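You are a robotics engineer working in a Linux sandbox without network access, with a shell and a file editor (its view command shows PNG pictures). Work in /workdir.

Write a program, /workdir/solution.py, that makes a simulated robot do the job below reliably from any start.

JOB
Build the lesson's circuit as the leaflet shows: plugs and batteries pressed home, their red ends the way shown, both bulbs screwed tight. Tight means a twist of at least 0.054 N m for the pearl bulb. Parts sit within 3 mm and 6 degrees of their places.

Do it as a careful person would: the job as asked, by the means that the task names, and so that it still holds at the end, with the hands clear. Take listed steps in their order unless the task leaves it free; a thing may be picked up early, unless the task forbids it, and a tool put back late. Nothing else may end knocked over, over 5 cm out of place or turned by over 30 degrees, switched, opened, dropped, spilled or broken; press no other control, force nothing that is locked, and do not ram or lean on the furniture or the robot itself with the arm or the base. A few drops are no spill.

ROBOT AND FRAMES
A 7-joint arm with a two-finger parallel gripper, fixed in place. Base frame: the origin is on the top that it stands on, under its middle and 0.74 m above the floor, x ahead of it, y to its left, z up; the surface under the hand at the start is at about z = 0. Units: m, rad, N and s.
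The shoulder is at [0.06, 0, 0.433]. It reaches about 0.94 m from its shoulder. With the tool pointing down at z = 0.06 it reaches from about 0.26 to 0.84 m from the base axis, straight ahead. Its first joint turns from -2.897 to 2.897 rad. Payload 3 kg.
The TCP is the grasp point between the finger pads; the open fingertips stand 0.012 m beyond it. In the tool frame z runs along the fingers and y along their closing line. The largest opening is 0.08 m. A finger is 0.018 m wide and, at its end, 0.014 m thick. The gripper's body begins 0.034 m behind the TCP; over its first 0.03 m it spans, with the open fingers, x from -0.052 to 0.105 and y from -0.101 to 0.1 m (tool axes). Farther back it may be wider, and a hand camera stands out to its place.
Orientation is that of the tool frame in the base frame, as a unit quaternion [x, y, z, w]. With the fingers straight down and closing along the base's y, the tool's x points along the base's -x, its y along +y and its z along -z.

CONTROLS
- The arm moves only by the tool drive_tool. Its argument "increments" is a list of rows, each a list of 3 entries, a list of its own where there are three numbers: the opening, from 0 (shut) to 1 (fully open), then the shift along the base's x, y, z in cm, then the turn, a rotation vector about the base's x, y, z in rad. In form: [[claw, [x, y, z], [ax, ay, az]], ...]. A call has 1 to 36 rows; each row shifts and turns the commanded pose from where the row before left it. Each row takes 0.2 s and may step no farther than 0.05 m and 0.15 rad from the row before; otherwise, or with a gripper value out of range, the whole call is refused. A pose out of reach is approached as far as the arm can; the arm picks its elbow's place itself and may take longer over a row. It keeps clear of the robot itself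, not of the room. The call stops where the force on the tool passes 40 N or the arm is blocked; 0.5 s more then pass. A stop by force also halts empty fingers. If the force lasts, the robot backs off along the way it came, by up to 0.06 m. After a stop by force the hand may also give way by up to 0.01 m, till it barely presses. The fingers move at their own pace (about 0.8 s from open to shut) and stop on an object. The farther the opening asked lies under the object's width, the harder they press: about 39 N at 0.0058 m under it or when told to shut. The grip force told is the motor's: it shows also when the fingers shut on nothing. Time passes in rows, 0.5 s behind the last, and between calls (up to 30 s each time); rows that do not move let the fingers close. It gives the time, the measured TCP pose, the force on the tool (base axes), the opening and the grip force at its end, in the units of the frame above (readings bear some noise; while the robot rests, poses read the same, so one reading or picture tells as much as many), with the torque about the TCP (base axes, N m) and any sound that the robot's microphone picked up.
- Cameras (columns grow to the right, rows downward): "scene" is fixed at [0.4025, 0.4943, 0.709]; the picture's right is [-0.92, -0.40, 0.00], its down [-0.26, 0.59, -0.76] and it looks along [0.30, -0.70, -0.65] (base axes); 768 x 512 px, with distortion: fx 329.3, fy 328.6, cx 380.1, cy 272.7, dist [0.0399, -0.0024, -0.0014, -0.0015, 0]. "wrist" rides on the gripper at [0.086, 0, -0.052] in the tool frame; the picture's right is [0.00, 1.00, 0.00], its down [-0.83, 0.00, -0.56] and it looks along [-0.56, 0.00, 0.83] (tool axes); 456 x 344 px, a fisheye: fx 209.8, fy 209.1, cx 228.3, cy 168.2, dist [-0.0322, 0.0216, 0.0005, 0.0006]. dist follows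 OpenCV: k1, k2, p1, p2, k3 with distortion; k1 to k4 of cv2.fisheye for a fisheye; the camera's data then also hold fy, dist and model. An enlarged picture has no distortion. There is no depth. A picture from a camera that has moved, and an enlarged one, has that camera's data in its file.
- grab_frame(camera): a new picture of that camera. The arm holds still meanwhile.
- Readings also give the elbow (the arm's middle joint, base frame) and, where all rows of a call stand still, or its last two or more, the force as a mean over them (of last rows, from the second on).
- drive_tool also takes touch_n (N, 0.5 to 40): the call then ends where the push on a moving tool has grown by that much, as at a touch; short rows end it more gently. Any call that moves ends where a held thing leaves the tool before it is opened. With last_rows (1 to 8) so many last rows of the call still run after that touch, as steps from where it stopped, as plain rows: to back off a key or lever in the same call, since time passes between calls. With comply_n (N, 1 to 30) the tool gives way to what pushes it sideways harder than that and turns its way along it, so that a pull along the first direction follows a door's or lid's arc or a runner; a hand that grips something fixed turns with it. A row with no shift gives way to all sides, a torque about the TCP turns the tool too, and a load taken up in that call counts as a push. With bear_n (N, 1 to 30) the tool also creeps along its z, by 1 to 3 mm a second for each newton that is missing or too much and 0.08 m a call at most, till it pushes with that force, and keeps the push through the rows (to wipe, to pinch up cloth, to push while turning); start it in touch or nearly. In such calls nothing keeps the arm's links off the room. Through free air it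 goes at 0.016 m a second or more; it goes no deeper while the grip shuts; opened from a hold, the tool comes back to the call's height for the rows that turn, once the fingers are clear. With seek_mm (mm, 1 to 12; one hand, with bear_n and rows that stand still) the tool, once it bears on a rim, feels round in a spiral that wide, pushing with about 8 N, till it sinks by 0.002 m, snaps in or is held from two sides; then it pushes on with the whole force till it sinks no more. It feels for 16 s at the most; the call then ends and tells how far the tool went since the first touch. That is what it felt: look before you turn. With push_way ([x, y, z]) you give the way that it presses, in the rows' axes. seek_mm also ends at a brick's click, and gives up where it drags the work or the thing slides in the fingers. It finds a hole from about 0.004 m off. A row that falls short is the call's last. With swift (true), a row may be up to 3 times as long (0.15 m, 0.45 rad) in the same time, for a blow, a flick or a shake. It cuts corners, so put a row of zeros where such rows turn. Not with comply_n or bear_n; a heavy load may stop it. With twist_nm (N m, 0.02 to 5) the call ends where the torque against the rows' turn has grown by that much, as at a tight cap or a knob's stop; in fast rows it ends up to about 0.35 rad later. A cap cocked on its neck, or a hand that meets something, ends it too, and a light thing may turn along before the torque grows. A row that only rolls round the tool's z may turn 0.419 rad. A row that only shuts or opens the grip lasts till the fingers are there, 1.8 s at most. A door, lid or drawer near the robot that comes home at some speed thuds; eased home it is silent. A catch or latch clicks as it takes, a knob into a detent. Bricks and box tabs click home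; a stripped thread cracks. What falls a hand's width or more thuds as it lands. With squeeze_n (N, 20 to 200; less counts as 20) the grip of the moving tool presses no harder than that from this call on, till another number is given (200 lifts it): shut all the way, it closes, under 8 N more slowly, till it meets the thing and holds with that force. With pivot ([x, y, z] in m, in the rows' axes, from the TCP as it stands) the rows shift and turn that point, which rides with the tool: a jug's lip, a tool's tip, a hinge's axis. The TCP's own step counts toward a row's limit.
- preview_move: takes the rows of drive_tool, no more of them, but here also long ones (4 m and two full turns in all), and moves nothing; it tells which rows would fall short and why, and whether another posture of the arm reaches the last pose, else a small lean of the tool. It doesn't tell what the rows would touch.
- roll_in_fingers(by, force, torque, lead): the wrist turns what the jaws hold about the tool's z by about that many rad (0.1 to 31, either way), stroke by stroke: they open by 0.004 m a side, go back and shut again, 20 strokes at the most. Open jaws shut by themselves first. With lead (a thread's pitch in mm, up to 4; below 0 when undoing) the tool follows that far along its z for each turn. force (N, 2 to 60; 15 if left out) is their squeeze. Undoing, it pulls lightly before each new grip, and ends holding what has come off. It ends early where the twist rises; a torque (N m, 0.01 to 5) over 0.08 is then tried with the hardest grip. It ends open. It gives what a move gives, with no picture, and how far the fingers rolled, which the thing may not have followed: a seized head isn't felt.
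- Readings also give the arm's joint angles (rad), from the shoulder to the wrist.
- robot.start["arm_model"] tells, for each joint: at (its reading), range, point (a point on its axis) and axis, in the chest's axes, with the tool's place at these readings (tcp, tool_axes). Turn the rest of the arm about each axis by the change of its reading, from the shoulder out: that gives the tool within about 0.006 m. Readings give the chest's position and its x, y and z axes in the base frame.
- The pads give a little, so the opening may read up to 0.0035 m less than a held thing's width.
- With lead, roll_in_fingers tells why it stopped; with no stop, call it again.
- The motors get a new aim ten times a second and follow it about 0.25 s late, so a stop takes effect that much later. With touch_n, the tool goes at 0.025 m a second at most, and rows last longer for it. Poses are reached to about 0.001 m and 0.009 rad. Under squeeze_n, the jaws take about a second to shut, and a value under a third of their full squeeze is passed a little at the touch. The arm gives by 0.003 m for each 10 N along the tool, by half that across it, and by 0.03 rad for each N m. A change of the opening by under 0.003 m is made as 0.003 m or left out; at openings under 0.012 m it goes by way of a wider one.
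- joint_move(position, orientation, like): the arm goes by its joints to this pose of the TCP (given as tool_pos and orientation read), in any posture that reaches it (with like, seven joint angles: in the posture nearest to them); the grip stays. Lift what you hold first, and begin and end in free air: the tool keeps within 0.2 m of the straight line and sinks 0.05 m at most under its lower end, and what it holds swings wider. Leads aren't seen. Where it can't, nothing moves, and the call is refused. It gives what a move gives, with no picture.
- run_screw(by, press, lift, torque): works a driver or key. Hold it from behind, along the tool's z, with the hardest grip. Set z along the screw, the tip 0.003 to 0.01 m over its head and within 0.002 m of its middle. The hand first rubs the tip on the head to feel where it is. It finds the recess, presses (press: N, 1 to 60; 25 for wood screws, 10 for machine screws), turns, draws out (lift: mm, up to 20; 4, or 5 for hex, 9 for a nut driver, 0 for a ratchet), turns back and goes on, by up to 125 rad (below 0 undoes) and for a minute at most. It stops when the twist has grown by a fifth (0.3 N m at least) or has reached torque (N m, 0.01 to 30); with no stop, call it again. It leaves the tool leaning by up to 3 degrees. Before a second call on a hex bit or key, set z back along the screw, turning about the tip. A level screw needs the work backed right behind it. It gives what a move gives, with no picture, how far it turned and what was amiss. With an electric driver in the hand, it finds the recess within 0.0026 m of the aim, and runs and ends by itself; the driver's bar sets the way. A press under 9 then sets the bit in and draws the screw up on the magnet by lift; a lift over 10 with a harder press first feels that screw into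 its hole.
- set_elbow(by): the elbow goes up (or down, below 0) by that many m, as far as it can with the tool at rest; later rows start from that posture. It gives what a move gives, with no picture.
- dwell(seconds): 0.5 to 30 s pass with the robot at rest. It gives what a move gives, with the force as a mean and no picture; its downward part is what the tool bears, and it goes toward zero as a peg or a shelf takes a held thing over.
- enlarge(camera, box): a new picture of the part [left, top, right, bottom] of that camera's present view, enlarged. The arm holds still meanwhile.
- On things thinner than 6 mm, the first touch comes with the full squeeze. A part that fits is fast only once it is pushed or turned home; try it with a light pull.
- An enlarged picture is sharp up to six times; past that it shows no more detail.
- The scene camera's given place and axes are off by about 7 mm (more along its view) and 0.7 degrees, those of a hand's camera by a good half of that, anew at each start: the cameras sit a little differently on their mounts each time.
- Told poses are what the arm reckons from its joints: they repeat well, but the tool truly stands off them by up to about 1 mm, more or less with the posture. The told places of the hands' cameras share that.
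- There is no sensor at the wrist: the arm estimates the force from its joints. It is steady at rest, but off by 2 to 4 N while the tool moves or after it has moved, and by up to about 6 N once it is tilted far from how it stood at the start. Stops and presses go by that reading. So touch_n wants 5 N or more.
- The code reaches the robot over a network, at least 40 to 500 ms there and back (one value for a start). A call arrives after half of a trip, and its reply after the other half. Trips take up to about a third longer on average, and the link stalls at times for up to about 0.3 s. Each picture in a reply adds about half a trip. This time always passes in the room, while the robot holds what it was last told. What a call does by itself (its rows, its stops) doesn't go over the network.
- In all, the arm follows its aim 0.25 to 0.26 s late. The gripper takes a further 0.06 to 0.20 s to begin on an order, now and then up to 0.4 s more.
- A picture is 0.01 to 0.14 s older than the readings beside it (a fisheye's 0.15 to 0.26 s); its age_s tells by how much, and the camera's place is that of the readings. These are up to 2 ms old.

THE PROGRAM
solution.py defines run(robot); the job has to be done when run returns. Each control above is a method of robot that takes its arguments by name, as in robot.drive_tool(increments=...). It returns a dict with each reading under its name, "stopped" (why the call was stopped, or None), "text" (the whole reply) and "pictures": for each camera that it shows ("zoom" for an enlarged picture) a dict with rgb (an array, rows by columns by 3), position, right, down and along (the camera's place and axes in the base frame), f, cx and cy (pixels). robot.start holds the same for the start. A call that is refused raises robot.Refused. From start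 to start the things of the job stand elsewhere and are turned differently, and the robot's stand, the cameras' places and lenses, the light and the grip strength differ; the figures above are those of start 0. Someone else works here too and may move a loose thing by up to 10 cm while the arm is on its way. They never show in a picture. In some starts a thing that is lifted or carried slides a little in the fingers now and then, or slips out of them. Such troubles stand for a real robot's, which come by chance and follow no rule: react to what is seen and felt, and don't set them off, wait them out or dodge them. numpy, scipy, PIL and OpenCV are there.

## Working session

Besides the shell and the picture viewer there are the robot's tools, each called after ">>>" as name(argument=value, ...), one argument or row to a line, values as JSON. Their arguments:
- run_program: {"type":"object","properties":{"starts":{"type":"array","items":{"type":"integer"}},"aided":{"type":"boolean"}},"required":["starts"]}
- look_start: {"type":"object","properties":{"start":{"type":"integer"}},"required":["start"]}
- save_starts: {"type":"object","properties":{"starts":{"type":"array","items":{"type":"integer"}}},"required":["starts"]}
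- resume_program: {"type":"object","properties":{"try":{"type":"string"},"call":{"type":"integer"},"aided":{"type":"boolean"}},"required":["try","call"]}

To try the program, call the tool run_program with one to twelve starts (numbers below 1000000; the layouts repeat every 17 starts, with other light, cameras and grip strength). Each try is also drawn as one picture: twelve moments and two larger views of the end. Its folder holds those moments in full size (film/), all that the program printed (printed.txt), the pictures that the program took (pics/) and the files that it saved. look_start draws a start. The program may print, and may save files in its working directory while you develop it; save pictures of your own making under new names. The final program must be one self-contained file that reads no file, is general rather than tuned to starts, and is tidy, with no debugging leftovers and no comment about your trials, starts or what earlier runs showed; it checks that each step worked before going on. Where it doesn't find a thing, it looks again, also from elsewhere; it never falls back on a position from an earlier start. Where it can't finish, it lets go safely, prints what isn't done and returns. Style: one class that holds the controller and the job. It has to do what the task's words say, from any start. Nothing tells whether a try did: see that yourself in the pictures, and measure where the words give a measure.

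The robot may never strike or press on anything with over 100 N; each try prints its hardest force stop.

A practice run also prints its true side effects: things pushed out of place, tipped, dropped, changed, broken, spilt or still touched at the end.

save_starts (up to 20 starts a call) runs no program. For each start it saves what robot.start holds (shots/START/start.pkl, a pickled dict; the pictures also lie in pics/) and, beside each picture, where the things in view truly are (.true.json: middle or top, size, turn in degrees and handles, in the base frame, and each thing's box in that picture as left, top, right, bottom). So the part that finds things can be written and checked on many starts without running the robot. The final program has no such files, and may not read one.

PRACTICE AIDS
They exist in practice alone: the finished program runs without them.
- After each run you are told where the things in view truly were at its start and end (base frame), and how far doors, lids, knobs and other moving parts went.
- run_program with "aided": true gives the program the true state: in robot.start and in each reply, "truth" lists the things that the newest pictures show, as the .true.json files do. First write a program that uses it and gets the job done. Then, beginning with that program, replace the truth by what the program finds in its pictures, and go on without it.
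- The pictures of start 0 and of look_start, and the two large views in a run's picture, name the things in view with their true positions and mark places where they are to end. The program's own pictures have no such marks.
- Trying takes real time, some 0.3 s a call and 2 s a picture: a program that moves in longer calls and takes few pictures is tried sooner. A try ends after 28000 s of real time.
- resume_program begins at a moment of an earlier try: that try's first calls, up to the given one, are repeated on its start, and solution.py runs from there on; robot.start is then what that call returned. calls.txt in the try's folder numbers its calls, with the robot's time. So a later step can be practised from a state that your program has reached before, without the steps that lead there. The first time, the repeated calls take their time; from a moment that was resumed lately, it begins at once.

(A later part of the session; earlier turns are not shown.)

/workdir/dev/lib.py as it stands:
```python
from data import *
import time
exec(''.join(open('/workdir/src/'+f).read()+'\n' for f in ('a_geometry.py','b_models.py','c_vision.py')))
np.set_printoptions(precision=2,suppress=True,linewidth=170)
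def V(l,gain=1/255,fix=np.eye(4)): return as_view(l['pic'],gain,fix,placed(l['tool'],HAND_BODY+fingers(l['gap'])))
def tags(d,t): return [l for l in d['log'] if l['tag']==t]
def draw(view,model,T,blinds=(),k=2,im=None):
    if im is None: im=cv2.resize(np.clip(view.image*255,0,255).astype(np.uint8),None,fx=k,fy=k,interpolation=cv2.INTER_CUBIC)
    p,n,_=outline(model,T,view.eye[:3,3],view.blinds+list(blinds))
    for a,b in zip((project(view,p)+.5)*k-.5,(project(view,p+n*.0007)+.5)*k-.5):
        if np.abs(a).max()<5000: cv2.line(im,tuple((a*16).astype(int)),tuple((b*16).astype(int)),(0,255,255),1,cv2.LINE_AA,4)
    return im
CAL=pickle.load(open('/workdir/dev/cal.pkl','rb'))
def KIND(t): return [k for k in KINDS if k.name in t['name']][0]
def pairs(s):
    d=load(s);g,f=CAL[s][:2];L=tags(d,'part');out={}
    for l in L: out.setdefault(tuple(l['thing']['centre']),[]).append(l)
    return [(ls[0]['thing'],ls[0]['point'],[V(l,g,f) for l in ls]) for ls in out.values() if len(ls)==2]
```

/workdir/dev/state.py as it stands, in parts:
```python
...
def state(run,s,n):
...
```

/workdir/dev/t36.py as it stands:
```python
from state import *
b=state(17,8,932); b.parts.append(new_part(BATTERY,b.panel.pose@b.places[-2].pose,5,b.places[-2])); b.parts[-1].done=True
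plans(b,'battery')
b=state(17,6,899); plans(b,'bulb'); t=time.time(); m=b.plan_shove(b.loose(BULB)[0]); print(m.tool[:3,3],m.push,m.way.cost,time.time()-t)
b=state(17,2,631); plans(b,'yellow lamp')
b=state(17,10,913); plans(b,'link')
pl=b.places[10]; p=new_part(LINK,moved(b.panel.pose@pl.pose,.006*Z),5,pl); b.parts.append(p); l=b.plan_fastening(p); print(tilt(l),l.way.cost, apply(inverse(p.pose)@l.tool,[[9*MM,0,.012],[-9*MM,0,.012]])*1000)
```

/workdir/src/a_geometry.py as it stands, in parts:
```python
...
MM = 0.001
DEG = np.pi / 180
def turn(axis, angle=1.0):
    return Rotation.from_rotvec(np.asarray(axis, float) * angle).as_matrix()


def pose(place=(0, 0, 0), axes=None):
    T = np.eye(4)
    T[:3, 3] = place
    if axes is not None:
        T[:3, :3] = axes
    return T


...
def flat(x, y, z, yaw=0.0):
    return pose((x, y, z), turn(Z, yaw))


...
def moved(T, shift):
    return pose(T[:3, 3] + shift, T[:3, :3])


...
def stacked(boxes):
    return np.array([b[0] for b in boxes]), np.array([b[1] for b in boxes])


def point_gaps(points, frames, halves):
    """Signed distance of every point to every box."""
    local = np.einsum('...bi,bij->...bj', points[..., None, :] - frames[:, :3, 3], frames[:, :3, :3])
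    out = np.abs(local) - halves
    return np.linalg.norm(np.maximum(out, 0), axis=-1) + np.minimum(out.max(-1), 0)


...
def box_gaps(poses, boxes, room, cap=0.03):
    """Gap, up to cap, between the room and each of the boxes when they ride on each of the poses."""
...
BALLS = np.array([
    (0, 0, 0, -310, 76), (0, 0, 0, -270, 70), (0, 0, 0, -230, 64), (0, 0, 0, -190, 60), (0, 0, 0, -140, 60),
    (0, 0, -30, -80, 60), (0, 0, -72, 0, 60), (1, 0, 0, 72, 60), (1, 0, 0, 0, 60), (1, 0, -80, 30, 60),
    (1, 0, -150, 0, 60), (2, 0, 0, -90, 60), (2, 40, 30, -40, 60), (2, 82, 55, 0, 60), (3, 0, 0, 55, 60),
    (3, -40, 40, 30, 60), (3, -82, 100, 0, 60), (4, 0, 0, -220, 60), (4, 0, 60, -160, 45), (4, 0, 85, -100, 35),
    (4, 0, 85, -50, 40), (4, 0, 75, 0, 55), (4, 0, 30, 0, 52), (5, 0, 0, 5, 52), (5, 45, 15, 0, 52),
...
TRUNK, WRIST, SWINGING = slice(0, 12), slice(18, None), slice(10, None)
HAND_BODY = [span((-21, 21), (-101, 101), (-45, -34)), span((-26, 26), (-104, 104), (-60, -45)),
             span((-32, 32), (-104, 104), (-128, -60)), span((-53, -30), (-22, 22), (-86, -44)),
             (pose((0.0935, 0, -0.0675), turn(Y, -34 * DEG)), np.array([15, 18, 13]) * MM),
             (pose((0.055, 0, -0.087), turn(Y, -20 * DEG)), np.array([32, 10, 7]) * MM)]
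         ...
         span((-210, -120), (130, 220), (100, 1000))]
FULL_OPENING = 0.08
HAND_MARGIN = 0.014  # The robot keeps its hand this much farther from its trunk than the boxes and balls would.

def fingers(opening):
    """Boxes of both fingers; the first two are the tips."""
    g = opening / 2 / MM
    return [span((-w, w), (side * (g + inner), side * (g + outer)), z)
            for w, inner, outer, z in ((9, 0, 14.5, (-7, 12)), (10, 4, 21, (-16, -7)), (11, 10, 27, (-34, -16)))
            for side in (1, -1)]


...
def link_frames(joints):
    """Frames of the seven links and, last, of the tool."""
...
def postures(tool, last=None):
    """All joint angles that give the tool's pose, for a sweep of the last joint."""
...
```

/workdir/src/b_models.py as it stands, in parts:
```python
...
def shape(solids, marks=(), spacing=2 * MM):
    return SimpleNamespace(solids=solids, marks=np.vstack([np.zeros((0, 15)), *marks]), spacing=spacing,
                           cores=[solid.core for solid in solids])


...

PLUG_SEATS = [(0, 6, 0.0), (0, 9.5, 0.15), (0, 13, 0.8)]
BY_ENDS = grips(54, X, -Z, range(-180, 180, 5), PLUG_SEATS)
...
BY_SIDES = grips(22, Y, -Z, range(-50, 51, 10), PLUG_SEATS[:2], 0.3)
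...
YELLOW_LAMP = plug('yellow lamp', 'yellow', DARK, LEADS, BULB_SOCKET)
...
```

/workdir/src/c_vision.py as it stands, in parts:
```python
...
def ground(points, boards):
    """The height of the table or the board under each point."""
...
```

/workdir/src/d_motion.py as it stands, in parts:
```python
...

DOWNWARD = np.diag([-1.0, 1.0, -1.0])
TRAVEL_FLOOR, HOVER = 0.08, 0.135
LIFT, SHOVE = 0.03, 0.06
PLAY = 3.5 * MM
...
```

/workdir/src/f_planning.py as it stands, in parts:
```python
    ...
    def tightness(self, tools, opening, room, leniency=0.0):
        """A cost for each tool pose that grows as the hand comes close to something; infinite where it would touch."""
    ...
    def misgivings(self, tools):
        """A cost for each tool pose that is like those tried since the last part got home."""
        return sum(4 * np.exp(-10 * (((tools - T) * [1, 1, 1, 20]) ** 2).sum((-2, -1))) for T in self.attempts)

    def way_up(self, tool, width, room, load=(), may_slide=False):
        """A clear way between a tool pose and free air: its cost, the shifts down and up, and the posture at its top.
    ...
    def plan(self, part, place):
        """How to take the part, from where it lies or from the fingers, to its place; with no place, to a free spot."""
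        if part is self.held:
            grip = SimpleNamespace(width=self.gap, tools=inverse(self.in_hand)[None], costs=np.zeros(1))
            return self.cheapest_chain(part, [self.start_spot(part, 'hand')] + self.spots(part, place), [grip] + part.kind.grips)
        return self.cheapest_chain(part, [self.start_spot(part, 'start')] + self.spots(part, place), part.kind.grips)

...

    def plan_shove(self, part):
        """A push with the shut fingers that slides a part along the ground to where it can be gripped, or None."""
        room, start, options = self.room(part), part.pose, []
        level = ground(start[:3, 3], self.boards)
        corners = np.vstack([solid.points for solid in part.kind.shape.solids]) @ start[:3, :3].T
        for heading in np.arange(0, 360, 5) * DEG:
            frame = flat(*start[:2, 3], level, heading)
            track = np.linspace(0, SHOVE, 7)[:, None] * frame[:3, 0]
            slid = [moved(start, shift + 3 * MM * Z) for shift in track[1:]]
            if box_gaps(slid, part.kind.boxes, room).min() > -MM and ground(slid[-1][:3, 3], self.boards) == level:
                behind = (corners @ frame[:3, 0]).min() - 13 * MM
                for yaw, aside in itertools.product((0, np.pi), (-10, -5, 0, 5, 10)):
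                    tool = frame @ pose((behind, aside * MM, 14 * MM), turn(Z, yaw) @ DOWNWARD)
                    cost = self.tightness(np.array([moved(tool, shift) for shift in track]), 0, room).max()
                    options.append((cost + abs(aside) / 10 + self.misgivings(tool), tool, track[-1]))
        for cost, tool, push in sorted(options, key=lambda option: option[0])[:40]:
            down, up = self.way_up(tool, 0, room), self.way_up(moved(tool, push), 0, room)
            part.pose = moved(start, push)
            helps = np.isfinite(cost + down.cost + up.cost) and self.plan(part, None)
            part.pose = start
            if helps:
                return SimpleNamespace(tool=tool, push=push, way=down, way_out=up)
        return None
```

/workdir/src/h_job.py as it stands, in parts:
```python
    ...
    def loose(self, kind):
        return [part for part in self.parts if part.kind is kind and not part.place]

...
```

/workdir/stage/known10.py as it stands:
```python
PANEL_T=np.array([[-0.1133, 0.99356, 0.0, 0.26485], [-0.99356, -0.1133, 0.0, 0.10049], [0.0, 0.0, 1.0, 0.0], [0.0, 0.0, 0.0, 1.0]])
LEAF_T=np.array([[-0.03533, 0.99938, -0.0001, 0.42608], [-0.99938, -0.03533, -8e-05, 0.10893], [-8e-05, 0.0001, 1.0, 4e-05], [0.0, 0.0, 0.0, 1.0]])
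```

View /workdir/pics/a.png

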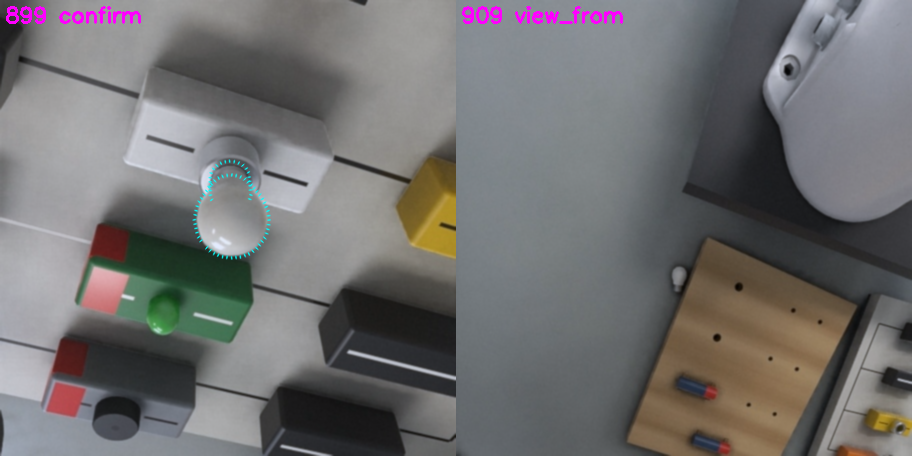

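```bash
cd /workdir && python - <<'E'
p='src/f_planning.py'
s=open(p).read()
i=s.index("    def plan_shove(self, part):")
s=s[:i]+'''    def plan_shove(self, part):
        """A push with the shut fingers that slides a part along the ground to where it can be gripped, or None."""
        room, start, options = self.room(part), part.pose, []
        level = ground(start[:3, 3], self.boards)
        corners = np.vstack([solid.points for solid in part.kind.shape.solids]) @ start[:3, :3].T
        for heading in np.arange(0, 360, 5) * DEG:
            frame = flat(*start[:2, 3], level, heading)
            track = np.linspace(0, SHOVE, 7)[:, None] * frame[:3, 0]
            slid = [moved(start, shift + 3 * MM * Z) for shift in track[1:]]
            if box_gaps(slid, part.kind.boxes, room).min() > -MM and ground(slid[-1][:3, 3], self.boards) == level:
                tools = frame @ pose((corners @ frame[:3, 0]).min() * X) @ PUSHES.tools
                costs = np.max([self.tightness(pose(shift) @ tools, 0, room) for shift in track], 0)
                costs += PUSHES.costs + self.misgivings(tools)
                options += [(costs[k], tools[k], track[-1]) for k in np.argsort(costs)[:3] if np.isfinite(costs[k])]
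        for _, tool, push in sorted(options, key=lambda option: option[0]):
            down, up = self.way_up(tool, 0, room), self.way_up(moved(tool, push), 0, room)
            part.pose = moved(start, push)
            helps = np.isfinite(down.cost + up.cost) and self.plan(part, None)
            part.pose = start
            if helps:
                return SimpleNamespace(tool=tool, push=push, way=down, way_out=up)
        return None
'''
open(p,'w').write(s)
p='src/b_models.py'
s=open(p).read()
s=s.replace('''PLUG_SEATS = [''','''def pushes():
    """Tool poses with the shut fingers just over the ground, behind a thing that is to be pushed along x."""
    choices = list(itertools.product((0, np.pi), (0, -20, 20), (-10, -5, 0, 5, 10)))
    tools = [pose(np.array([-13, aside, 14 + abs(lean) / 8]) * MM, turn(Y, lean * DEG) @ turn(Z, yaw) @ DOWNWARD)
             for yaw, lean, aside in choices]
    return SimpleNamespace(tools=np.array(tools), costs=np.abs(choices) @ (0, 0.02, 0.1))


PUSHES = pushes()
PLUG_SEATS = [''',1)
open(p,'w').write(s)
p='src/d_motion.py'
s=open(p).read()
s=s.replace("DOWNWARD = np.diag([-1.0, 1.0, -1.0])\n","")
open(p,'w').write(s)
p='src/a_geometry.py'
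s=open(p).read()
s=s.replace("FULL_OPENING = 0.08\n","DOWNWARD = np.diag([-1.0, 1.0, -1.0])\nFULL_OPENING = 0.08\n")
open(p,'w').write(s)
E
cd dev && OMP_NUM_THREADS=1 python t36.py
```

```text
battery [ 298.55 -285.65   29.22] -> [470.91 -79.54] 11.6 w50^1 rav0 w14v0 hov3 | free: 8.8 w50^1 rav0
bulb [ 214.61 -102.3     8.  ] -> [307.68 212.73] None | free: None
[ 0.19 -0.11  0.02] [ 0.06 -0.01  0.  ] 3.5007932330867897 23.546860218048096
yellow lamp [172.22   4.84  32.18] -> [320.08 168.77] None | free: None
link [295.18 536.76  10.76] -> [168.44  22.92] None | free: 3.8 w54v0 pav0Traceback (most recent call last):
  File "/workdir/dev/t36.py", line 7, in <module>
    pl=b.places[10]; p=new_part(LINK,moved(b.panel.pose@pl.pose,.006*Z),5,pl); b.parts.append(p); l=b.plan_fastening(p); print(tilt(l),l.way.cost, apply(inverse(p.pose)@l.tool,[[9*MM,0,.012],[-9*MM,0,.012]])*1000)
                                                                                                    ~~~~~~~~~~~~~~~~^^^
  File "<string>", line 1513, in plan_fastening
state.Setback: the hand cannot get at the link
```

```bash
cd /workdir/dev && cat > t39.py <<'E'
from state import *
def detail(b,tool,room):
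    found=postures(tool)
    if not len(found): return 'no posture'
    frames=link_frames(found)
    own = frames[:, BALLS[:, 0]]
    middles = np.einsum('nkij,kj->nki', own[..., :3, :3], BALLS[:, 1:4] * MM) + own[..., :3, 3]
    radii = BALLS[:, 4] * MM
    to_room = (point_gaps(middles[:, SWINGING], *room).min(2) - radii[SWINGING]).min(1)
    apart = np.linalg.norm(middles[:, WRIST, None] - middles[:, None, TRUNK], axis=-1)
    to_wrist = (apart - radii[WRIST, None] - radii[TRUNK]).min((1, 2))
    trunk = np.einsum('nki,nij->nkj', middles[:, TRUNK] - frames[:, 7, None, :3, 3], frames[:, 7, :3, :3])
    to_hand = (point_gaps(trunk, *stacked(HAND_BODY + fingers(FULL_OPENING)[:2])).min(2) - radii[TRUNK]).min(1)
    g=np.minimum(to_room,np.minimum(to_wrist,to_hand-HAND_MARGIN)); k=g.argmax()
    return 'room %.0f wrist %.0f hand %.0f'%(to_room[k]*1000,to_wrist[k]*1000,to_hand[k]*1000)
def scan(b,part,T,fams):
    room=b.room(part)
    for fam in fams:
      for al in part.kind.alike:
        for t,c in zip(fam.tools,fam.costs):
            tool=T@al@t
            tl=np.degrees(np.arccos(min(1,-tool[2,2])))
            if tl>62: continue
            g=box_gaps([tool],fingers(fam.width+2*PLAY)+HAND_BODY,room)[0]
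            ti=b.tightness(tool[None],fam.width+2*PLAY,room)[0]
            if g.min()>-.006:
                print('w%.0f'%(fam.width*1000),'%s%d'%('^' if tool[2,0]>0 else 'v',tl),tool[:3,2].round(2),'c',c,'tight %.1f'%ti,'gaps',(g*1000).round(0),detail(b,tool,room),'way %.1f'%b.way_up(tool,fam.width,room).cost)
      print()
if __name__=='__main__':
    b=state(17,2,631); part=b.loose(YELLOW_LAMP)[0]; print(part.pose[:3,:3])
    scan(b,part,part.pose,[BY_ENDS,BY_SIDES])
E
OMP_NUM_THREADS=1 python t39.py | awk 'NR%2==1' | cut -c1-190 | head -90
```

```text
[[ 0. -1.  0.]
 [ 0.  0.  1.]]
w54 ^5 [-0.09  0.   -1.  ] c 0.8 tight inf gaps [10. 10. 20. 19. 19. 18. 10.  6.  4. 30. -2. 18.] room 40 wrist 10 hand -69 way inf
w54 ^10 [-0.17  0.   -0.98] c 0.15 tight 2.3 gaps [ 6.  6. 22. 22. 21. 21. 13. 10.  7. 26.  3. 21.] room 43 wrist 19 hand -60 way inf
w54 ^15 [-0.26  0.   -0.97] c 0.0 tight 1.4 gaps [ 2.  2. 20. 20. 24. 23. 17. 15. 13. 17.  7. 23.] room 45 wrist 33 hand -51 way inf
w54 ^15 [-0.26  0.   -0.97] c 0.8 tight 0.1 gaps [ 9.  9. 25. 24. 24. 23. 18. 16. 15. 24. 14. 30.] room 28 wrist 28 hand -47 way inf
w54 ^20 [-0.34  0.   -0.94] c 0.0 tight 1.3 gaps [ 1.  1. 19. 19. 26. 25. 20. 20. 19. 12. 14. 28.] room 52 wrist 44 hand -40 way inf
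w54 ^20 [-0.34  0.   -0.94] c 0.8 tight 0.1 gaps [ 8.  8. 25. 25. 26. 26. 23. 22. 21. 18. 20. 30.] room -9 wrist 36 hand -36 way inf
w54 v20 [-0.34  0.   -0.94] c 0.15 tight inf gaps [ 5.  5. 22. 22. 25. 26. 22. 21. 20. -4. 30. 30.] room 55 wrist 46 hand 8 way inf
w54 ^25 [-0.42  0.   -0.91] c 0.0 tight 2.6 gaps [ 1.  1. 18. 18. 25. 25. 21. 18. 25.  6. 20. 30.] room 58 wrist 54 hand -31 way inf
w54 ^25 [-0.42  0.   -0.91] c 0.8 tight 0.1 gaps [ 7.  7. 24. 24. 29. 29. 21. 24. 28. 12. 26. 30.] room 1 wrist -38 hand -27 way inf
w54 v25 [-0.42  0.   -0.91] c 0.15 tight 8.0 gaps [ 4.  4. 21. 21. 27. 28. 21. 21. 27.  1. 21. 30.] room 61 wrist 56 hand 13 way inf
w54 ^30 [-0.5   0.   -0.87] c 0.0 tight inf gaps [ 0.  0. 16. 16. 24. 24. 18. 14. 24. -0. 25. 30.] room 60 wrist 64 hand -22 way inf
w54 ^30 [-0.5   0.   -0.87] c 0.8 tight 0.7 gaps [ 6.  6. 22. 22. 29. 29. 18. 20. 30.  6. 30. 30.] room 66 wrist 68 hand -17 way inf
w54 v30 [-0.5   0.   -0.87] c 0.15 tight 0.8 gaps [ 3.  3. 19. 19. 27. 27. 18. 17. 27.  8. 11. 30.] room 63 wrist 66 hand 19 way inf
w54 ^35 [-0.57  0.   -0.82] c 0.0 tight inf gaps [-0. -0. 15. 15. 22. 22. 14. 10. 19. -5. 29. 30.] room 51 wrist 73 hand -13 way inf
w54 ^35 [-0.57  0.   -0.82] c 0.8 tight 7.2 gaps [ 6.  6. 21. 21. 26. 26. 14. 16. 24.  2. 30. 30.] room 60 wrist 78 hand -7 way inf
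w54 v35 [-0.57  0.   -0.82] c 0.15 tight inf gaps [ 3.  3. 18. 18. 25. 25. 14. 13. 21. 14.  1. 27.] room 51 wrist 76 hand 25 way inf
w54 ^40 [-0.64  0.   -0.77] c 0.15 tight inf gaps [ 2.  2. 16. 16. 22. 22. 10.  8. 16. -6. 30. 30.] room 51 wrist 47 hand -0 way inf
w54 ^45 [-0.71  0.   -0.71] c 0.8 tight inf gaps [ 4.  4. 17. 17. 19. 19.  6.  6. 12. -6. 30. 30.] room 48 wrist 73 hand 13 way inf
w54 ^40 [-0.64  0.   -0.77] c 0.15 tight inf gaps [ 2.  2. 16. 16. 22. 22. 10.  8. 16. -6. 30. 30.] room 51 wrist 49 hand -0 way inf
w54 v35 [-0.57  0.   -0.82] c 0.0 tight inf gaps [-0. -0. 15. 15. 22. 22. 14. 10. 19. 12. -2. 24.] room 54 wrist 51 hand 23 way inf
w54 v35 [-0.57  0.   -0.82] c 0.8 tight 1.8 gaps [ 6.  6. 21. 21. 26. 26. 14. 16. 24. 16.  4. 30.] room 59 wrist 78 hand 26 way inf
w54 ^35 [-0.57  0.   -0.82] c 0.15 tight inf gaps [ 3.  3. 18. 18. 25. 25. 14. 13. 21. -2. 30. 30.] room 56 wrist 76 hand -10 way inf
w54 v30 [-0.5   0.   -0.87] c 0.0 tight 7.2 gaps [ 0.  0. 16. 16. 24. 24. 18. 14. 24.  6.  8. 30.] room 60 wrist 36 hand 18 way inf
w54 v30 [-0.5   0.   -0.87] c 0.8 tight 0.3 gaps [ 6.  6. 22. 22. 29. 29. 18. 20. 30.  9. 14. 30.] room 66 wrist 68 hand 20 way inf
w54 ^30 [-0.5   0.   -0.87] c 0.15 tight 2.6 gaps [ 3.  3. 19. 19. 27. 27. 18. 17. 27.  3. 28. 30.] room 63 wrist 66 hand -20 way inf
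w54 v25 [-0.42  0.   -0.91] c 0.0 tight inf gaps [ 1.  1. 18. 18. 25. 25. 21. 18. 25. -0. 17. 30.] room 58 wrist 54 hand 12 way inf
w54 v25 [-0.42  0.   -0.91] c 0.8 tight 1.7 gaps [ 7.  7. 24. 24. 29. 29. 21. 24. 28.  4. 24. 30.] room 64 wrist 58 hand 14 way inf
w54 ^25 [-0.42  0.   -0.91] c 0.15 tight 0.5 gaps [ 4.  4. 21. 21. 28. 27. 21. 21. 27.  9. 23. 30.] room 61 wrist 56 hand -29 way inf
w54 v20 [-0.34  0.   -0.94] c 0.0 tight inf gaps [ 1.  1. 19. 19. 25. 26. 20. 20. 19. -6. 27. 30.] room 52 wrist 44 hand 8 way inf
w54 v20 [-0.34  0.   -0.94] c 0.8 tight inf gaps [ 8.  8. 25. 25. 26. 26. 23. 22. 21. -1. 30. 30.] room 58 wrist 47 hand 8 way inf
w54 ^20 [-0.34  0.   -0.94] c 0.15 tight 0.2 gaps [ 5.  5. 22. 22. 26. 25. 22. 21. 20. 15. 17. 30.] room 34 wrist -18 hand -38 way inf
w54 v15 [-0.26  0.   -0.97] c 0.8 tight inf gaps [ 9.  9. 24. 25. 23. 24. 18. 16. 15. -5. 30. 30.] room 52 wrist 35 hand 3 way inf
w54 ^15 [-0.26  0.   -0.97] c 0.15 tight 0.3 gaps [ 5.  5. 23. 23. 24. 23. 18. 16. 14. 21. 10. 26.] room 48 wrist 34 hand -49 way inf
w54 ^10 [-0.17  0.   -0.98] c 0.0 tight inf gaps [ 3.  2. 21. 21. 21. 21. 13. 10.  6. 23. -1. 17.] room 40 wrist 21 hand -62 way inf
w54 ^10 [-0.17  0.   -0.98] c 0.8 tight 0.7 gaps [ 9.  9. 22. 22. 21. 21. 14. 11.  8. 30.  6. 24.] room 46 wrist 22 hand -58 way inf
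w54 ^5 [-0.09  0.   -1.  ] c 0.8 tight inf gaps [10. 10. 20. 19. 19. 18. 10.  6.  4. 30. -2. 18.] room 40 wrist 10 hand -69 way inf
```

```bash
cd /workdir/dev && OMP_NUM_THREADS=1 python t39.py | grep -E 'w54 .(3[05]|4|5)' | cut -c1-190 | sort -u; grep -n -i -B1 -A6 "PICK yellow" ../runs/017_start2/trace.txt | cut -c1-260 | head -60; echo; grep -n -i -A6 "PICK yellow" ../runs/017_start9/trace.txt | cut -c1-260 | head -50
```

```text
w54 ^30 [-0.5   0.   -0.87] c 0.0 tight inf gaps [ 0.  0. 16. 16. 24. 24. 18. 14. 24. -0. 25. 30.] room 60 wrist 64 hand -22 way inf
w54 ^30 [-0.5   0.   -0.87] c 0.15 tight 2.6 gaps [ 3.  3. 19. 19. 27. 27. 18. 17. 27.  3. 28. 30.] room 63 wrist 66 hand -20 way inf
w54 ^30 [-0.5   0.   -0.87] c 0.8 tight 0.7 gaps [ 6.  6. 22. 22. 29. 29. 18. 20. 30.  6. 30. 30.] room 66 wrist 68 hand -17 way inf
w54 ^35 [-0.57  0.   -0.82] c 0.0 tight inf gaps [-0. -0. 15. 15. 22. 22. 14. 10. 19. -5. 29. 30.] room 51 wrist 73 hand -13 way inf
w54 ^35 [-0.57  0.   -0.82] c 0.15 tight inf gaps [ 3.  3. 18. 18. 25. 25. 14. 13. 21. -2. 30. 30.] room 56 wrist 76 hand -10 way inf
w54 ^35 [-0.57  0.   -0.82] c 0.15 tight inf gaps [ 3.  3. 18. 18. 25. 25. 14. 13. 21. -2. 30. 30.] room 57 wrist 56 hand -10 way inf
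w54 ^35 [-0.57  0.   -0.82] c 0.8 tight 7.2 gaps [ 6.  6. 21. 21. 26. 26. 14. 16. 24.  2. 30. 30.] room 60 wrist 78 hand -7 way inf
w54 ^40 [-0.64  0.   -0.77] c 0.15 tight inf gaps [ 2.  2. 16. 16. 22. 22. 10.  8. 16. -6. 30. 30.] room 51 wrist 47 hand -0 way inf
w54 ^40 [-0.64  0.   -0.77] c 0.15 tight inf gaps [ 2.  2. 16. 16. 22. 22. 10.  8. 16. -6. 30. 30.] room 51 wrist 49 hand -0 way inf
w54 ^40 [-0.64  0.   -0.77] c 0.8 tight inf gaps [ 5.  5. 19. 19. 23. 23. 10. 11. 18. -2. 30. 30.] room 54 wrist 51 hand 3 way inf
w54 ^45 [-0.71  0.   -0.71] c 0.8 tight inf gaps [ 4.  4. 17. 17. 19. 19.  6.  6. 12. -6. 30. 30.] room 48 wrist 73 hand 13 way inf
w54 ^5 [-0.09  0.   -1.  ] c 0.15 tight inf gaps [ 7.  7. 20. 19. 19. 18.  9.  5.  1. 30. -5. 15.] room 37 wrist 9 hand -69 way inf
w54 ^5 [-0.09  0.   -1.  ] c 0.8 tight inf gaps [10. 10. 20. 19. 19. 18. 10.  6.  4. 30. -2. 18.] room 40 wrist 10 hand -69 way inf
w54 v30 [-0.5   0.   -0.87] c 0.0 tight 7.2 gaps [ 0.  0. 16. 16. 24. 24. 18. 14. 24.  6.  8. 30.] room 60 wrist 36 hand 18 way inf
w54 v30 [-0.5   0.   -0.87] c 0.15 tight 0.8 gaps [ 3.  3. 19. 19. 27. 27. 18. 17. 27.  8. 11. 30.] room 63 wrist 66 hand 19 way inf
w54 v30 [-0.5   0.   -0.87] c 0.8 tight 0.3 gaps [ 6.  6. 22. 22. 29. 29. 18. 20. 30.  9. 14. 30.] room 66 wrist 68 hand 20 way inf
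w54 v35 [-0.57  0.   -0.82] c 0.0 tight inf gaps [-0. -0. 15. 15. 22. 22. 14. 10. 19. 12. -2. 24.] room 54 wrist 51 hand 23 way inf
w54 v35 [-0.57  0.   -0.82] c 0.15 tight inf gaps [ 3.  3. 18. 18. 25. 25. 14. 13. 21. 14.  1. 27.] room 51 wrist 76 hand 25 way inf
w54 v35 [-0.57  0.   -0.82] c 0.15 tight inf gaps [ 3.  3. 18. 18. 25. 25. 14. 13. 21. 14.  1. 27.] room 57 wrist 76 hand 25 way inf
w54 v35 [-0.57  0.   -0.82] c 0.8 tight 1.8 gaps [ 6.  6. 21. 21. 26. 26. 14. 16. 24. 16.  4. 30.] room 59 wrist 78 hand 26 way inf
155-[635 1002s]    push True above home 0.1
156:[636 1004s] PICK yellow lamp w54 v30 at [178.7   4.8  43.4] arm 4.3 
157-[640 1011s]    refused joint_move was refused: it found no way there; nothing moved
158-[642 1013s]    refused joint_move was refused: it found no way there; nothing moved
159-[644 1014s]    refused joint_move was refused: it found no way there; nothing moved
160-[646 1016s]    refused joint_move was refused: it found no way there; nothing moved
161-Trying again: joint_move was refused: it found no way there; nothing moved.
162:[646 1016s] PICK yellow lamp w54 v30 at [178.7   4.8  43.4] arm 4.1 
163-[648 1019s]    refused joint_move was refused: it found no way there; nothing moved
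164-[650 1020s]    refused joint_move was refused: it found no way there; nothing moved
165-[652 1021s]    refused joint_move was refused: it found no way there; nothing moved
166-[654 1022s]    refused joint_move was refused: it found no way there; nothing moved
167-[656 1023s]    refused joint_move was refused: it found no way there; nothing moved
168-Trying again: joint_move was refused: it found no way there; nothing moved.
169:[656 1023s] PICK yellow lamp w54 v30 at [178.7   4.8  43.4] arm 4.1 
170-[658 1027s]    refused joint_move was refused: it found no way there; nothing moved
171-[659 1027s]    refused joint_move was refused: it found no way there; nothing moved
172-[661 1028s]    refused joint_move was refused: it found no way there; nothing moved
173-[662 1028s]    refused joint_move was refused: it found no way there; nothing moved
174-[663 1028s]    refused joint_move was refused: it found no way there; nothing moved
175-Trying again: joint_move was refused: it found no way there; nothing moved.
176:[663 1028s] PICK yellow lamp w54 v30 at [178.7   4.8  43.4] arm 4.1 
177-[665 1031s]    refused joint_move was refused: it found no way there; nothing moved
178-[666 1031s]    refused joint_move was refused: it found no way there; nothing moved
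179-[667 1031s]    refused joint_move was refused: it found no way there; nothing moved
180-[668 1031s]    refused joint_move was refused: it found no way there; nothing moved
181-[669 1031s]    refused joint_move was refused: it found no way there; nothing moved
182-Trying again: joint_move was refused: it found no way there; nothing moved.
183:[669 1031s] PICK yellow lamp w54 v30 at [178.7   4.8  43.4] arm 4.1 
184-[671 1035s]    refused joint_move was refused: it found no way there; nothing moved
185-[672 1035s]    refused joint_move was refused: it found no way there; nothing moved
186-[673 1035s]    refused joint_move was refused: it found no way there; nothing moved
187-[674 1035s]    refused joint_move was refused: it found no way there; nothing moved
188-[675 1035s]    refused joint_move was refused: it found no way there; nothing moved
189-Trying again: joint_move was refused: it found no way there; nothing moved.
190:[675 1035s] PICK yellow lamp w54 v30 at [178.7   4.8  43.4] arm 4.1 
191-[677 1039s]    refused joint_move was refused: it found no way there; nothing moved
192-[678 1039s]    refused joint_move was refused: it found no way there; nothing moved
193-[679 1039s]    refused joint_move was refused: it found no way there; nothing moved
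194-[680 1039s]    refused joint_move was refused: it found no way there; nothing moved
195-[681 1039s]    refused joint_move was refused: it found no way there; nothing moved
196-Trying again: joint_move was refused: it found no way there; nothing moved.
197:[681 1039s] PICK yellow lamp w54 v30 at [178.7   4.8  43.4] arm 4.1 
198-[683 1043s]    refused joint_move was refused: it found no way there; nothing moved
199-[684 1043s]    refused joint_move was refused: it found no way there; nothing moved
200-[685 1043s]    refused joint_move was refused: it found no way there; nothing moved
201-[686 1043s]    refused joint_move was refused: it found no way there; nothing moved
202-[687 1043s]    refused joint_move was refused: it found no way there; nothing moved
203-Trying again: joint_move was refused: it found no way there; nothing moved.
204:[687 1043s] PICK yellow lamp w54 v30 at [178.7   4.8  43.4] arm 4.1 
205-[689 1047s]    refused joint_move was refused: it found no way there; nothing moved
206-[690 1047s]    refused joint_move was refused: it found no way there; nothing moved
207-[691 1047s]    refused joint_move was refused: it found no way there; nothing moved
208-[692 1047s]    refused joint_move was refused: it found no way there; nothing moved
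209-[693 1047s]    refused joint_move was refused: it found no way there; nothing moved
210-Trying again: joint_move was refused: it found no way there; nothing moved.
211:[693 1047s] PICK yellow lamp w54 v30 at [178.7   4.8  43.4] arm 4.1 
212-[695 1051s]    refused joint_move was refused: it found no way there; nothing moved
213-[696 1051s]    refused joint_move was refused: it found no way there; nothing moved
214-[697 1051s]    refused joint_move was refused: it found no way there; nothing moved

185:[699 1309s] PICK yellow lamp w54 v29 at [179.    5.1  43.4] arm 4.2 
186-[703 1317s]    refused joint_move was refused: it found no way there; nothing moved
187-[705 1319s]    refused joint_move was refused: it found no way there; nothing moved
188-[707 1321s]    refused joint_move was refused: it found no way there; nothing moved
189-[709 1323s]    refused joint_move was refused: it found no way there; nothing moved
190-Trying again: joint_move was refused: it found no way there; nothing moved.
191:[709 1323s] PICK yellow lamp w54 ^49 at [182.4   5.1  40.5] arm 2.1 
192-[714 1334s]    confirm agree 0.87 n 130 moved [-0.2  0.2  0.1  0.2  0.5  2.6]
193-[715 1336s]       drive_tool z 89.7 F [1.3 2.  0.1] gap 61.2 None  
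194-Trying again: the hand did not get where it was sent.
195:[715 1336s] PICK yellow lamp w54 v30 at [178.8   5.3  43.5] arm 4.2 
196-[720 1347s]    refused joint_move was refused: it found no way there; nothing moved
197-[722 1349s]    refused joint_move was refused: it found no way there; nothing moved
198-[724 1350s]    refused joint_move was refused: it found no way there; nothing moved
199-[726 1352s]    refused joint_move was refused: it found no way there; nothing moved
200-[728 1354s]    refused joint_move was refused: it found no way there; nothing moved
201-Trying again: joint_move was refused: it found no way there; nothing moved.
202:[728 1354s] PICK yellow lamp w54 ^50 at [182.2   5.3  40.6] arm 2.1 
203-[734 1366s]    confirm agree 0.87 n 130 moved [ 0.2 -0.2  0.1  0.5  0.6  0.1]
204-[735 1369s]       drive_tool z 89.0 F [0.1 0.9 0.2] gap 61.2 None  
205-Trying again: the hand did not get where it was sent.
206:[735 1369s] PICK yellow lamp w54 v30 at [178.9   5.1  43.5] arm 4.2 
207-[740 1379s]    refused joint_move was refused: it found no way there; nothing moved
208-[742 1381s]    refused joint_move was refused: it found no way there; nothing moved
209-[744 1383s]    refused joint_move was refused: it found no way there; nothing moved
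210-[746 1385s]    refused joint_move was refused: it found no way there; nothing moved
211-Trying again: joint_move was refused: it found no way there; nothing moved.
212:[746 1385s] PICK yellow lamp w54 ^50 at [182.4   5.1  40.6] arm 2.0 
213-[752 1397s]    confirm agree 0.86 n 130 moved [-0.1  0.3  0.   0.2  0.6 -1.8]
214-[753 1400s]       drive_tool z 89.1 F [-0.4  0.4 -0.1] gap 61.2 None  
215-Trying again: the hand did not get where it was sent.
216:[753 1400s] PICK yellow lamp w54 v30 at [178.8   5.3  43.6] arm 4.2 
217-[758 1410s]    refused joint_move was refused: it found no way there; nothing moved
218-[760 1412s]    refused joint_move was refused: it found no way there; nothing moved
219-[762 1414s]    refused joint_move was refused: it found no way there; nothing moved
220-[764 1416s]    refused joint_move was refused: it found no way there; nothing moved
221-[766 1418s]    refused joint_move was refused: it found no way there; nothing moved
222-Trying again: joint_move was refused: it found no way there; nothing moved.
223:[766 1418s] PICK yellow lamp w54 ^50 at [182.3   5.3  40.7] arm 2.1 
224-[772 1430s]    confirm agree 0.88 n 130 moved [ 0.3 -0.1  0.   0.5  0.3  1.7]
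225-[773 1432s]       drive_tool z 87.5 F [0.7 0.4 0.9] gap 61.2 None  
226-Trying again: the hand did not get where it was sent.
227:[773 1432s] PICK yellow lamp w54 v30 at [179.1   5.2  43.6] arm 4.2 
228-[780 1446s]    confirm agree 0.72 n 132 moved [ 0.3  0.6 -0.1 -0.3  1.3 -2.4]
229-[781 1448s]       drive_tool z 133.9 F [ 0.  -0.4  2.4] gap 61.2 None  
230-Trying again: the hand did not get where it was sent.
231:[781 1448s] PICK yellow lamp w54 ^50 at [182.9   5.8  40.6] arm 2.0 
232-[787 1461s]    confirm agree 0.89 n 130 moved [-0.4 -0.5  0.   0.4  0.3  1.7]
233-[788 1464s]       drive_tool z 87.9 F [-0.1  0.9  0.2] gap 61.2 None  
234-Trying again: the hand did not get where it was sent.
```

```bash
cd /workdir && cat dev/t33.py dev/t34.py dev/t35.py | head -120; for r in 018_start2 019_start2 020_start10 021_start10; do echo == $r; cut -c1-220 runs/$r/printed.txt | head -50; done
```

```text
from lib import *
from scipy.optimize import least_squares
st=pickle.load(open('/workdir/shots/0/start.pkl','rb'))
print([j['range'] for j in st['arm_model']['joints']] if 'joints' in st['arm_model'] else st['arm_model'])
rows=[r for r in pickle.load(open('reachrows.pkl','rb')) if 'meet' in r[3]]
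hb=stacked(HAND_BODY+fingers(.08))
Ts=np.array([r[2] for r in rows]); inv=np.linalg.inv(Ts)
def gaps(balls):
    c=np.c_[balls[:,:3],np.ones(len(balls))]
    loc=np.einsum('nij,kj->nki',inv,c)[...,:3]
    return point_gaps(loc,*hb)-balls[:,3,None]
B=np.c_[BALLS[:5,1:4]*MM+SHOULDER,BALLS[:5,4]*MM]
g=gaps(B); m=g.min((1,2)); box=g.min(1).argmin(1); ball=g.min(2).argmin(1)
for k in range(12):
    s=box==k
    if s.any(): print('box',k,s.sum(),np.percentile(m[s]*1000,[0,10,50,90,100]))
for k in range(5):
    s=ball==k
    if s.any(): print('ball',k,s.sum(),np.percentile(m[s]*1000,[0,10,50,90,100]))
bear=np.degrees(np.arctan2(Ts[:,1,3],Ts[:,0,3]-.06))
for a in range(-90,120,30):
    s=(bear>=a)&(bear<a+30)
    if s.any(): print('bearing',a,s.sum(),np.percentile(m[s]*1000,[0,10,50,90,100]))
for z in (.02,.05,.09,.135):
    s=np.abs(Ts[:,2,3]-z)<.001
    print('z',z,s.sum(),np.percentile(m[s]*1000,[0,10,50,90,100]))
from lib import *
from scipy.optimize import least_squares
rows=[r for r in pickle.load(open('reachrows.pkl','rb')) if 'meet' in r[3]]
HB=HAND_BODY+fingers(.08)
hb=stacked(HB)
Ts=np.array([r[2] for r in rows]); inv=np.linalg.inv(Ts)
g=np.linspace(-1,1,5)
unitpts=np.array([p for p in itertools.product(g,g,g) if np.abs(p).max()==1])
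pts=np.array([apply(T,unitpts*h) for T,h in HB])
W=np.einsum('nij,bpj->nbpi',Ts[:,:3,:3],pts)+Ts[:,None,None,:3,3]
def model(p):
    c=np.c_[np.full(5,.06),np.zeros(5),[p[4],.163,.203,.243,.293],np.ones(5)]
    loc=np.einsum('nij,kj->nki',inv,c)[...,:3]
    t=(point_gaps(loc,*hb)-np.r_[p[:4],p[3]][:,None]).min(1)
    plate=span((-200,p[5]*1000),(p[6]*1000,p[7]*1000),(p[8]*1000,p[9]*1000))
    s=point_gaps(W,*stacked([plate]))[...,0].min(2)
    return t,s
def res(p):
    t,s=model(p); return (np.minimum(t,s+p[10]*0).min(1)-p[10])*1000
p0=np.array([.076,.07,.064,.06,.123,.143,-.139,.221,.068,.101,.02])
for name,free in (('all',list(range(11))),):
    def f(x):
        p=p0.copy();p[free]=x;return np.r_[res(p),(x-p0[free])*20]
    r=least_squares(f,p0[free],loss='soft_l1',f_scale=2,x_scale=.001)
    p=p0.copy();p[free]=r.x;print(name,p*1000,np.percentile(res(p),[0,5,25,50,75,95,100]))
t,s=model(p0)
sel=(t.min(1)>.036)
for n in np.nonzero(sel)[0][::3]:
    d=point_gaps(W[n],*stacked([STAND[0]]))[...,0]; b,k=np.unravel_index(d.argmin(),d.shape)
    print('trunk %.0f plate %.0f box %d'%(t[n].min()*1000,d.min()*1000,b),(W[n,b,k]*1000).round())
from lib import *
from scipy.optimize import least_squares
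rows=[r for r in pickle.load(open('reachrows.pkl','rb')) if 'meet' in r[3]]
HB=HAND_BODY+fingers(.08)
hb=stacked(HB)
Ts=np.array([r[2] for r in rows]); inv=np.linalg.inv(Ts)
plate=np.array([box_gaps([T],HB,stacked(STAND[:1]),.1).min() for T in Ts])
def trunk(p,inv=inv,hb=hb):
    n=len(p)//2
    c=np.c_[np.full(n,.06),np.zeros(n),p[n:],np.ones(n)]
    loc=np.einsum('nij,kj->nki',inv,c)[...,:3]
    return (point_gaps(loc,*hb)-p[:n,None])
p0=np.array([.076,.07,.064,.06,.06,.123,.163,.203,.243,.293])
sel=(plate>.008)&(trunk(p0).min((1,2))<.06)
print(sel.sum())
t=trunk(p0)[sel]
for k in range(12):
    s=t.min(1).argmin(1)==k
    if s.any(): print('box',k,s.sum(),np.percentile(t[s].min((1,2))*1000,[0,10,50,90,100]))
r=least_squares(lambda p:np.r_[(trunk(p)[sel].min((1,2))-.025)*1000,(p-p0)*100],p0,loss='soft_l1',x_scale=.001)
print(r.x*1000); t=trunk(r.x)[sel]
for k in range(12):
    s=t.min(1).argmin(1)==k
    if s.any(): print('box',k,s.sum(),np.percentile(t[s].min((1,2))*1000,[0,10,50,90,100]))
exec(open('/workdir/stage/known10.py').read())
for name,home in (('socket',PANEL_T@flat(.088,-.087,.036)),('lamp',flat(.173,.006,.032,-np.pi/2))):
  for side in (0,np.pi):
    for tilt in (0,10,20,25,30,35,40,50,60):
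        line=''
        for seat in (.0095,.023):
            tool=home@spun(X,-tilt*DEG)@pose(axes=np.column_stack([np.cross(X,-Z),X,-Z]))@spun(Z,side)@pose((0,0,-seat))
            T=np.array([moved(tool,h*Z) for h in (0,.007,.03,.06)])
            h2=stacked(HAND_BODY+fingers(.06))
            q=postures(tool)
            line+=' | old %s new %s plate %.0f nq %d'%((trunk(p0,np.linalg.inv(T),h2).min((1,2))*1000).round(),(trunk(r.x,np.linalg.inv(T),h2).min((1,2))*1000).round(),box_gaps(T,HAND_BODY+fingers(.06),stacked(STAND[:1]),.1).min()*1000,len(q))
        print(name,side>0,tilt,line)
== 018_start2
start [379.7 147.3  85.5] 0.024 [[-1.    0.02 -0.09]
 [ 0.02  1.    0.  ]
 [ 0.09  0.   -1.  ]]
[('fuse plug', [0.379, 0.149, 0.038], 0, -91.0)]
down [  0.4   0.5 -12.1] rot [0. 0. 0.] F [-0.7  2.   0.3] T [-0.29 -0.14  0.11] gap 24.0 None None
step [  0.2   0.4 -13.9] rot [0. 0. 0.] F [0.1 2.2 0.5] T [-0.23  0.    0.17] gap 24.0 None None
step [  0.3   0.4 -15.7] rot [0. 0. 0.] F [0.3 1.6 0.5] T [-0.27 -0.03  0.15] gap 24.0 None None
step [  0.6   0.1 -17.7] rot [-2.    0.02  0.09] F [1.5 1.  0.9] T [-0.32  0.17  0.11] gap 24.0 None None
step [  1.5   0.1 -17.9] rot [-2.04 -3.98  0.08] F [1.8 1.6 5.4] T [-0.38  0.06  0.08] gap 24.0 None None
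step [  0.9   0.4 -20.6] rot [ 0.05 -4.    1.99] F [1.7 0.2 4.1] T [-0.24  0.07  0.07] gap 24.2 None None
step [  1.7   0.5 -21.2] rot [-0.06 -5.99 -0.01] F [ 1.4 -1.3  8.2] T [-0.14  0.07 -0.03] gap 24.2 None None
step [  2.    0.5 -21.4] rot [-0.08 -7.99 -0.02] F [ 0.6 -1.7 13.2] T [-0.17  0.03 -0.05] gap 24.2 None None
step [  2.1   0.5 -21.6] rot [-2.08 -7.97  0.07] F [-0.3 -2.1 16.8] T [-0.17  0.03 -0.06] gap 24.2 None None
step [  2.3   0.3 -21.7] rot [-2.1  -9.97  0.07] F [-2.2 -2.8 23.1] T [-0.19 -0.01 -0.06] gap 24.2 None None
[('fuse plug', [0.379, 0.149, 0.034], 3, -91.0)]
== 019_start2
down [  0.6   0.4 -16.2] rot [-2.    0.02  0.09] F [-0.4  2.3 -0.6] T [-0.3  -0.06  0.07] gap 24.0 None None
step [  0.9   0.5 -17.7] rot [-2.    0.02  0.09] F [-0.1  1.4  0.6] T [-0.21 -0.05  0.14] gap 24.0 None None
step [  0.9   0.4 -18.5] rot [-2.02 -1.98  0.09] F [0.3 1.2 3. ] T [-0.21 -0.23  0.15] gap 24.0 None None
step [  0.4   0.7 -20.3] rot [-2.04 -3.98  0.08] F [1.3 0.3 2.6] T [-0.12 -0.06  0.09] gap 24.2 None None
step [  1.3   0.3 -21.3] rot [ 1.94 -6.01 -0.1 ] F [2.2 1.7 5.3] T [-0.18  0.01  0.15] gap 24.2 None None
step [  1.3   0.5 -22. ] rot [ 1.92 -8.01 -0.11] F [2.8 0.1 7.7] T [-0.13  0.02  0.15] gap 24.2 None None
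step [  1.2   0.6 -22.7] rot [  1.88 -12.01  -0.11] F [ 3.7 -1.1 11. ] T [-0.04 -0.07  0.12] gap 24.2 None None
step [  0.4   0.5 -25.4] rot [-0.1  -9.99 -0.02] F [ 3.8  0.  11.7] T [-0.14 -0.15  0.1 ] gap 24.2 None None
step [  0.7   0.5 -27.1] rot [-0.1  -9.99 -0.02] F [ 3.4  1.3 11.5] T [-0.32 -0.04  0.13] gap 24.2 None snap
[('fuse plug', [0.379, 0.149, 0.029], 0, -91.0)]
== 020_start10
side False tilt 0 z axis [ 0.  0. -1.] cost inf
side False tilt 10 z axis [-0.17  0.02 -0.98] cost inf
side False tilt 20 z axis [-0.34  0.04 -0.94] cost inf
side False tilt 30 z axis [-0.5   0.06 -0.87] cost inf
side False tilt 40 z axis [-0.64  0.07 -0.77] cost 3.17310636992781
   q [-1.32  0.48  1.07  2.94 -0.62  0.82 -2.55] top [211.9  29.8 134.8] 8 every row is in reach ['stopped', 'every row is in reach', 'pictures']
side False tilt 50 z axis [-0.76  0.09 -0.64] cost 1.337411439757907
   q [-0.93  0.34  0.76  2.96 -0.28  0.84 -2.82] top [175.9  21.9 135. ] 7 every row is in reach 
side True tilt 0 z axis [ 0.  0. -1.] cost inf
side True tilt 10 z axis [-0.17  0.02 -0.98] cost inf
side True tilt 20 z axis [-0.34  0.04 -0.94] cost inf
side True tilt 30 z axis [-0.5   0.06 -0.87] cost inf
side True tilt 40 z axis [-0.64  0.07 -0.77] cost inf
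side True tilt 50 z axis [-0.76  0.09 -0.64] cost 3.323727750351564
   q [ 0.33  0.23 -0.23  2.96  0.27  0.84 -0.09] top [175.5  21.6 135.1] 7 would fall short: row 3, 4, 5, 6, 7 (row 3: the arm would meet the robot's body; short by 0.013 m and 0.0 rad; no clear posture reaches the last 
== 021_start10
280 0
would fall short: row 28, 29, 30, 31, 32, 33, 34, 35, 36 (row 28: the arm would meet the robot's body; short by 0.006 m and 0.0 rad; no clear posture reaches the last pose from here)
would fall short: row 25, 26, 27, 28, 29, 30, 31, 32, 33, 34, 35, 36 (row 25: the arm would meet the robot's body; short by 0.005 m and 0.0 rad; no clear posture reaches the last pose from here)
would fall short: row 25, 26, 27, 28, 29, 30, 31, 32, 33, 34, 35, 36 (row 25: the arm would meet the robot's body; short by 0.007 m and 0.0 rad; no clear posture reaches the last pose from here)
would fall short: row 24, 25, 26, 27, 28, 29, 30, 31, 32, 33, 34, 35, 36 (row 24: the arm would meet the robot's body; short by 0.006 m and 0.0 rad; no clear posture reaches the last pose from here)
would fall short: row 31, 32, 33, 34, 35, 36 (row 31: the arm would meet the robot's body; short by 0.008 m and 0.0 rad; no clear posture reaches the last pose from here)
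would fall short: row 31, 32, 33, 34, 35, 36 (row 31: the arm would meet the robot's body; short by 0.008 m and 0.0 rad; no clear posture reaches the last pose from here)
```

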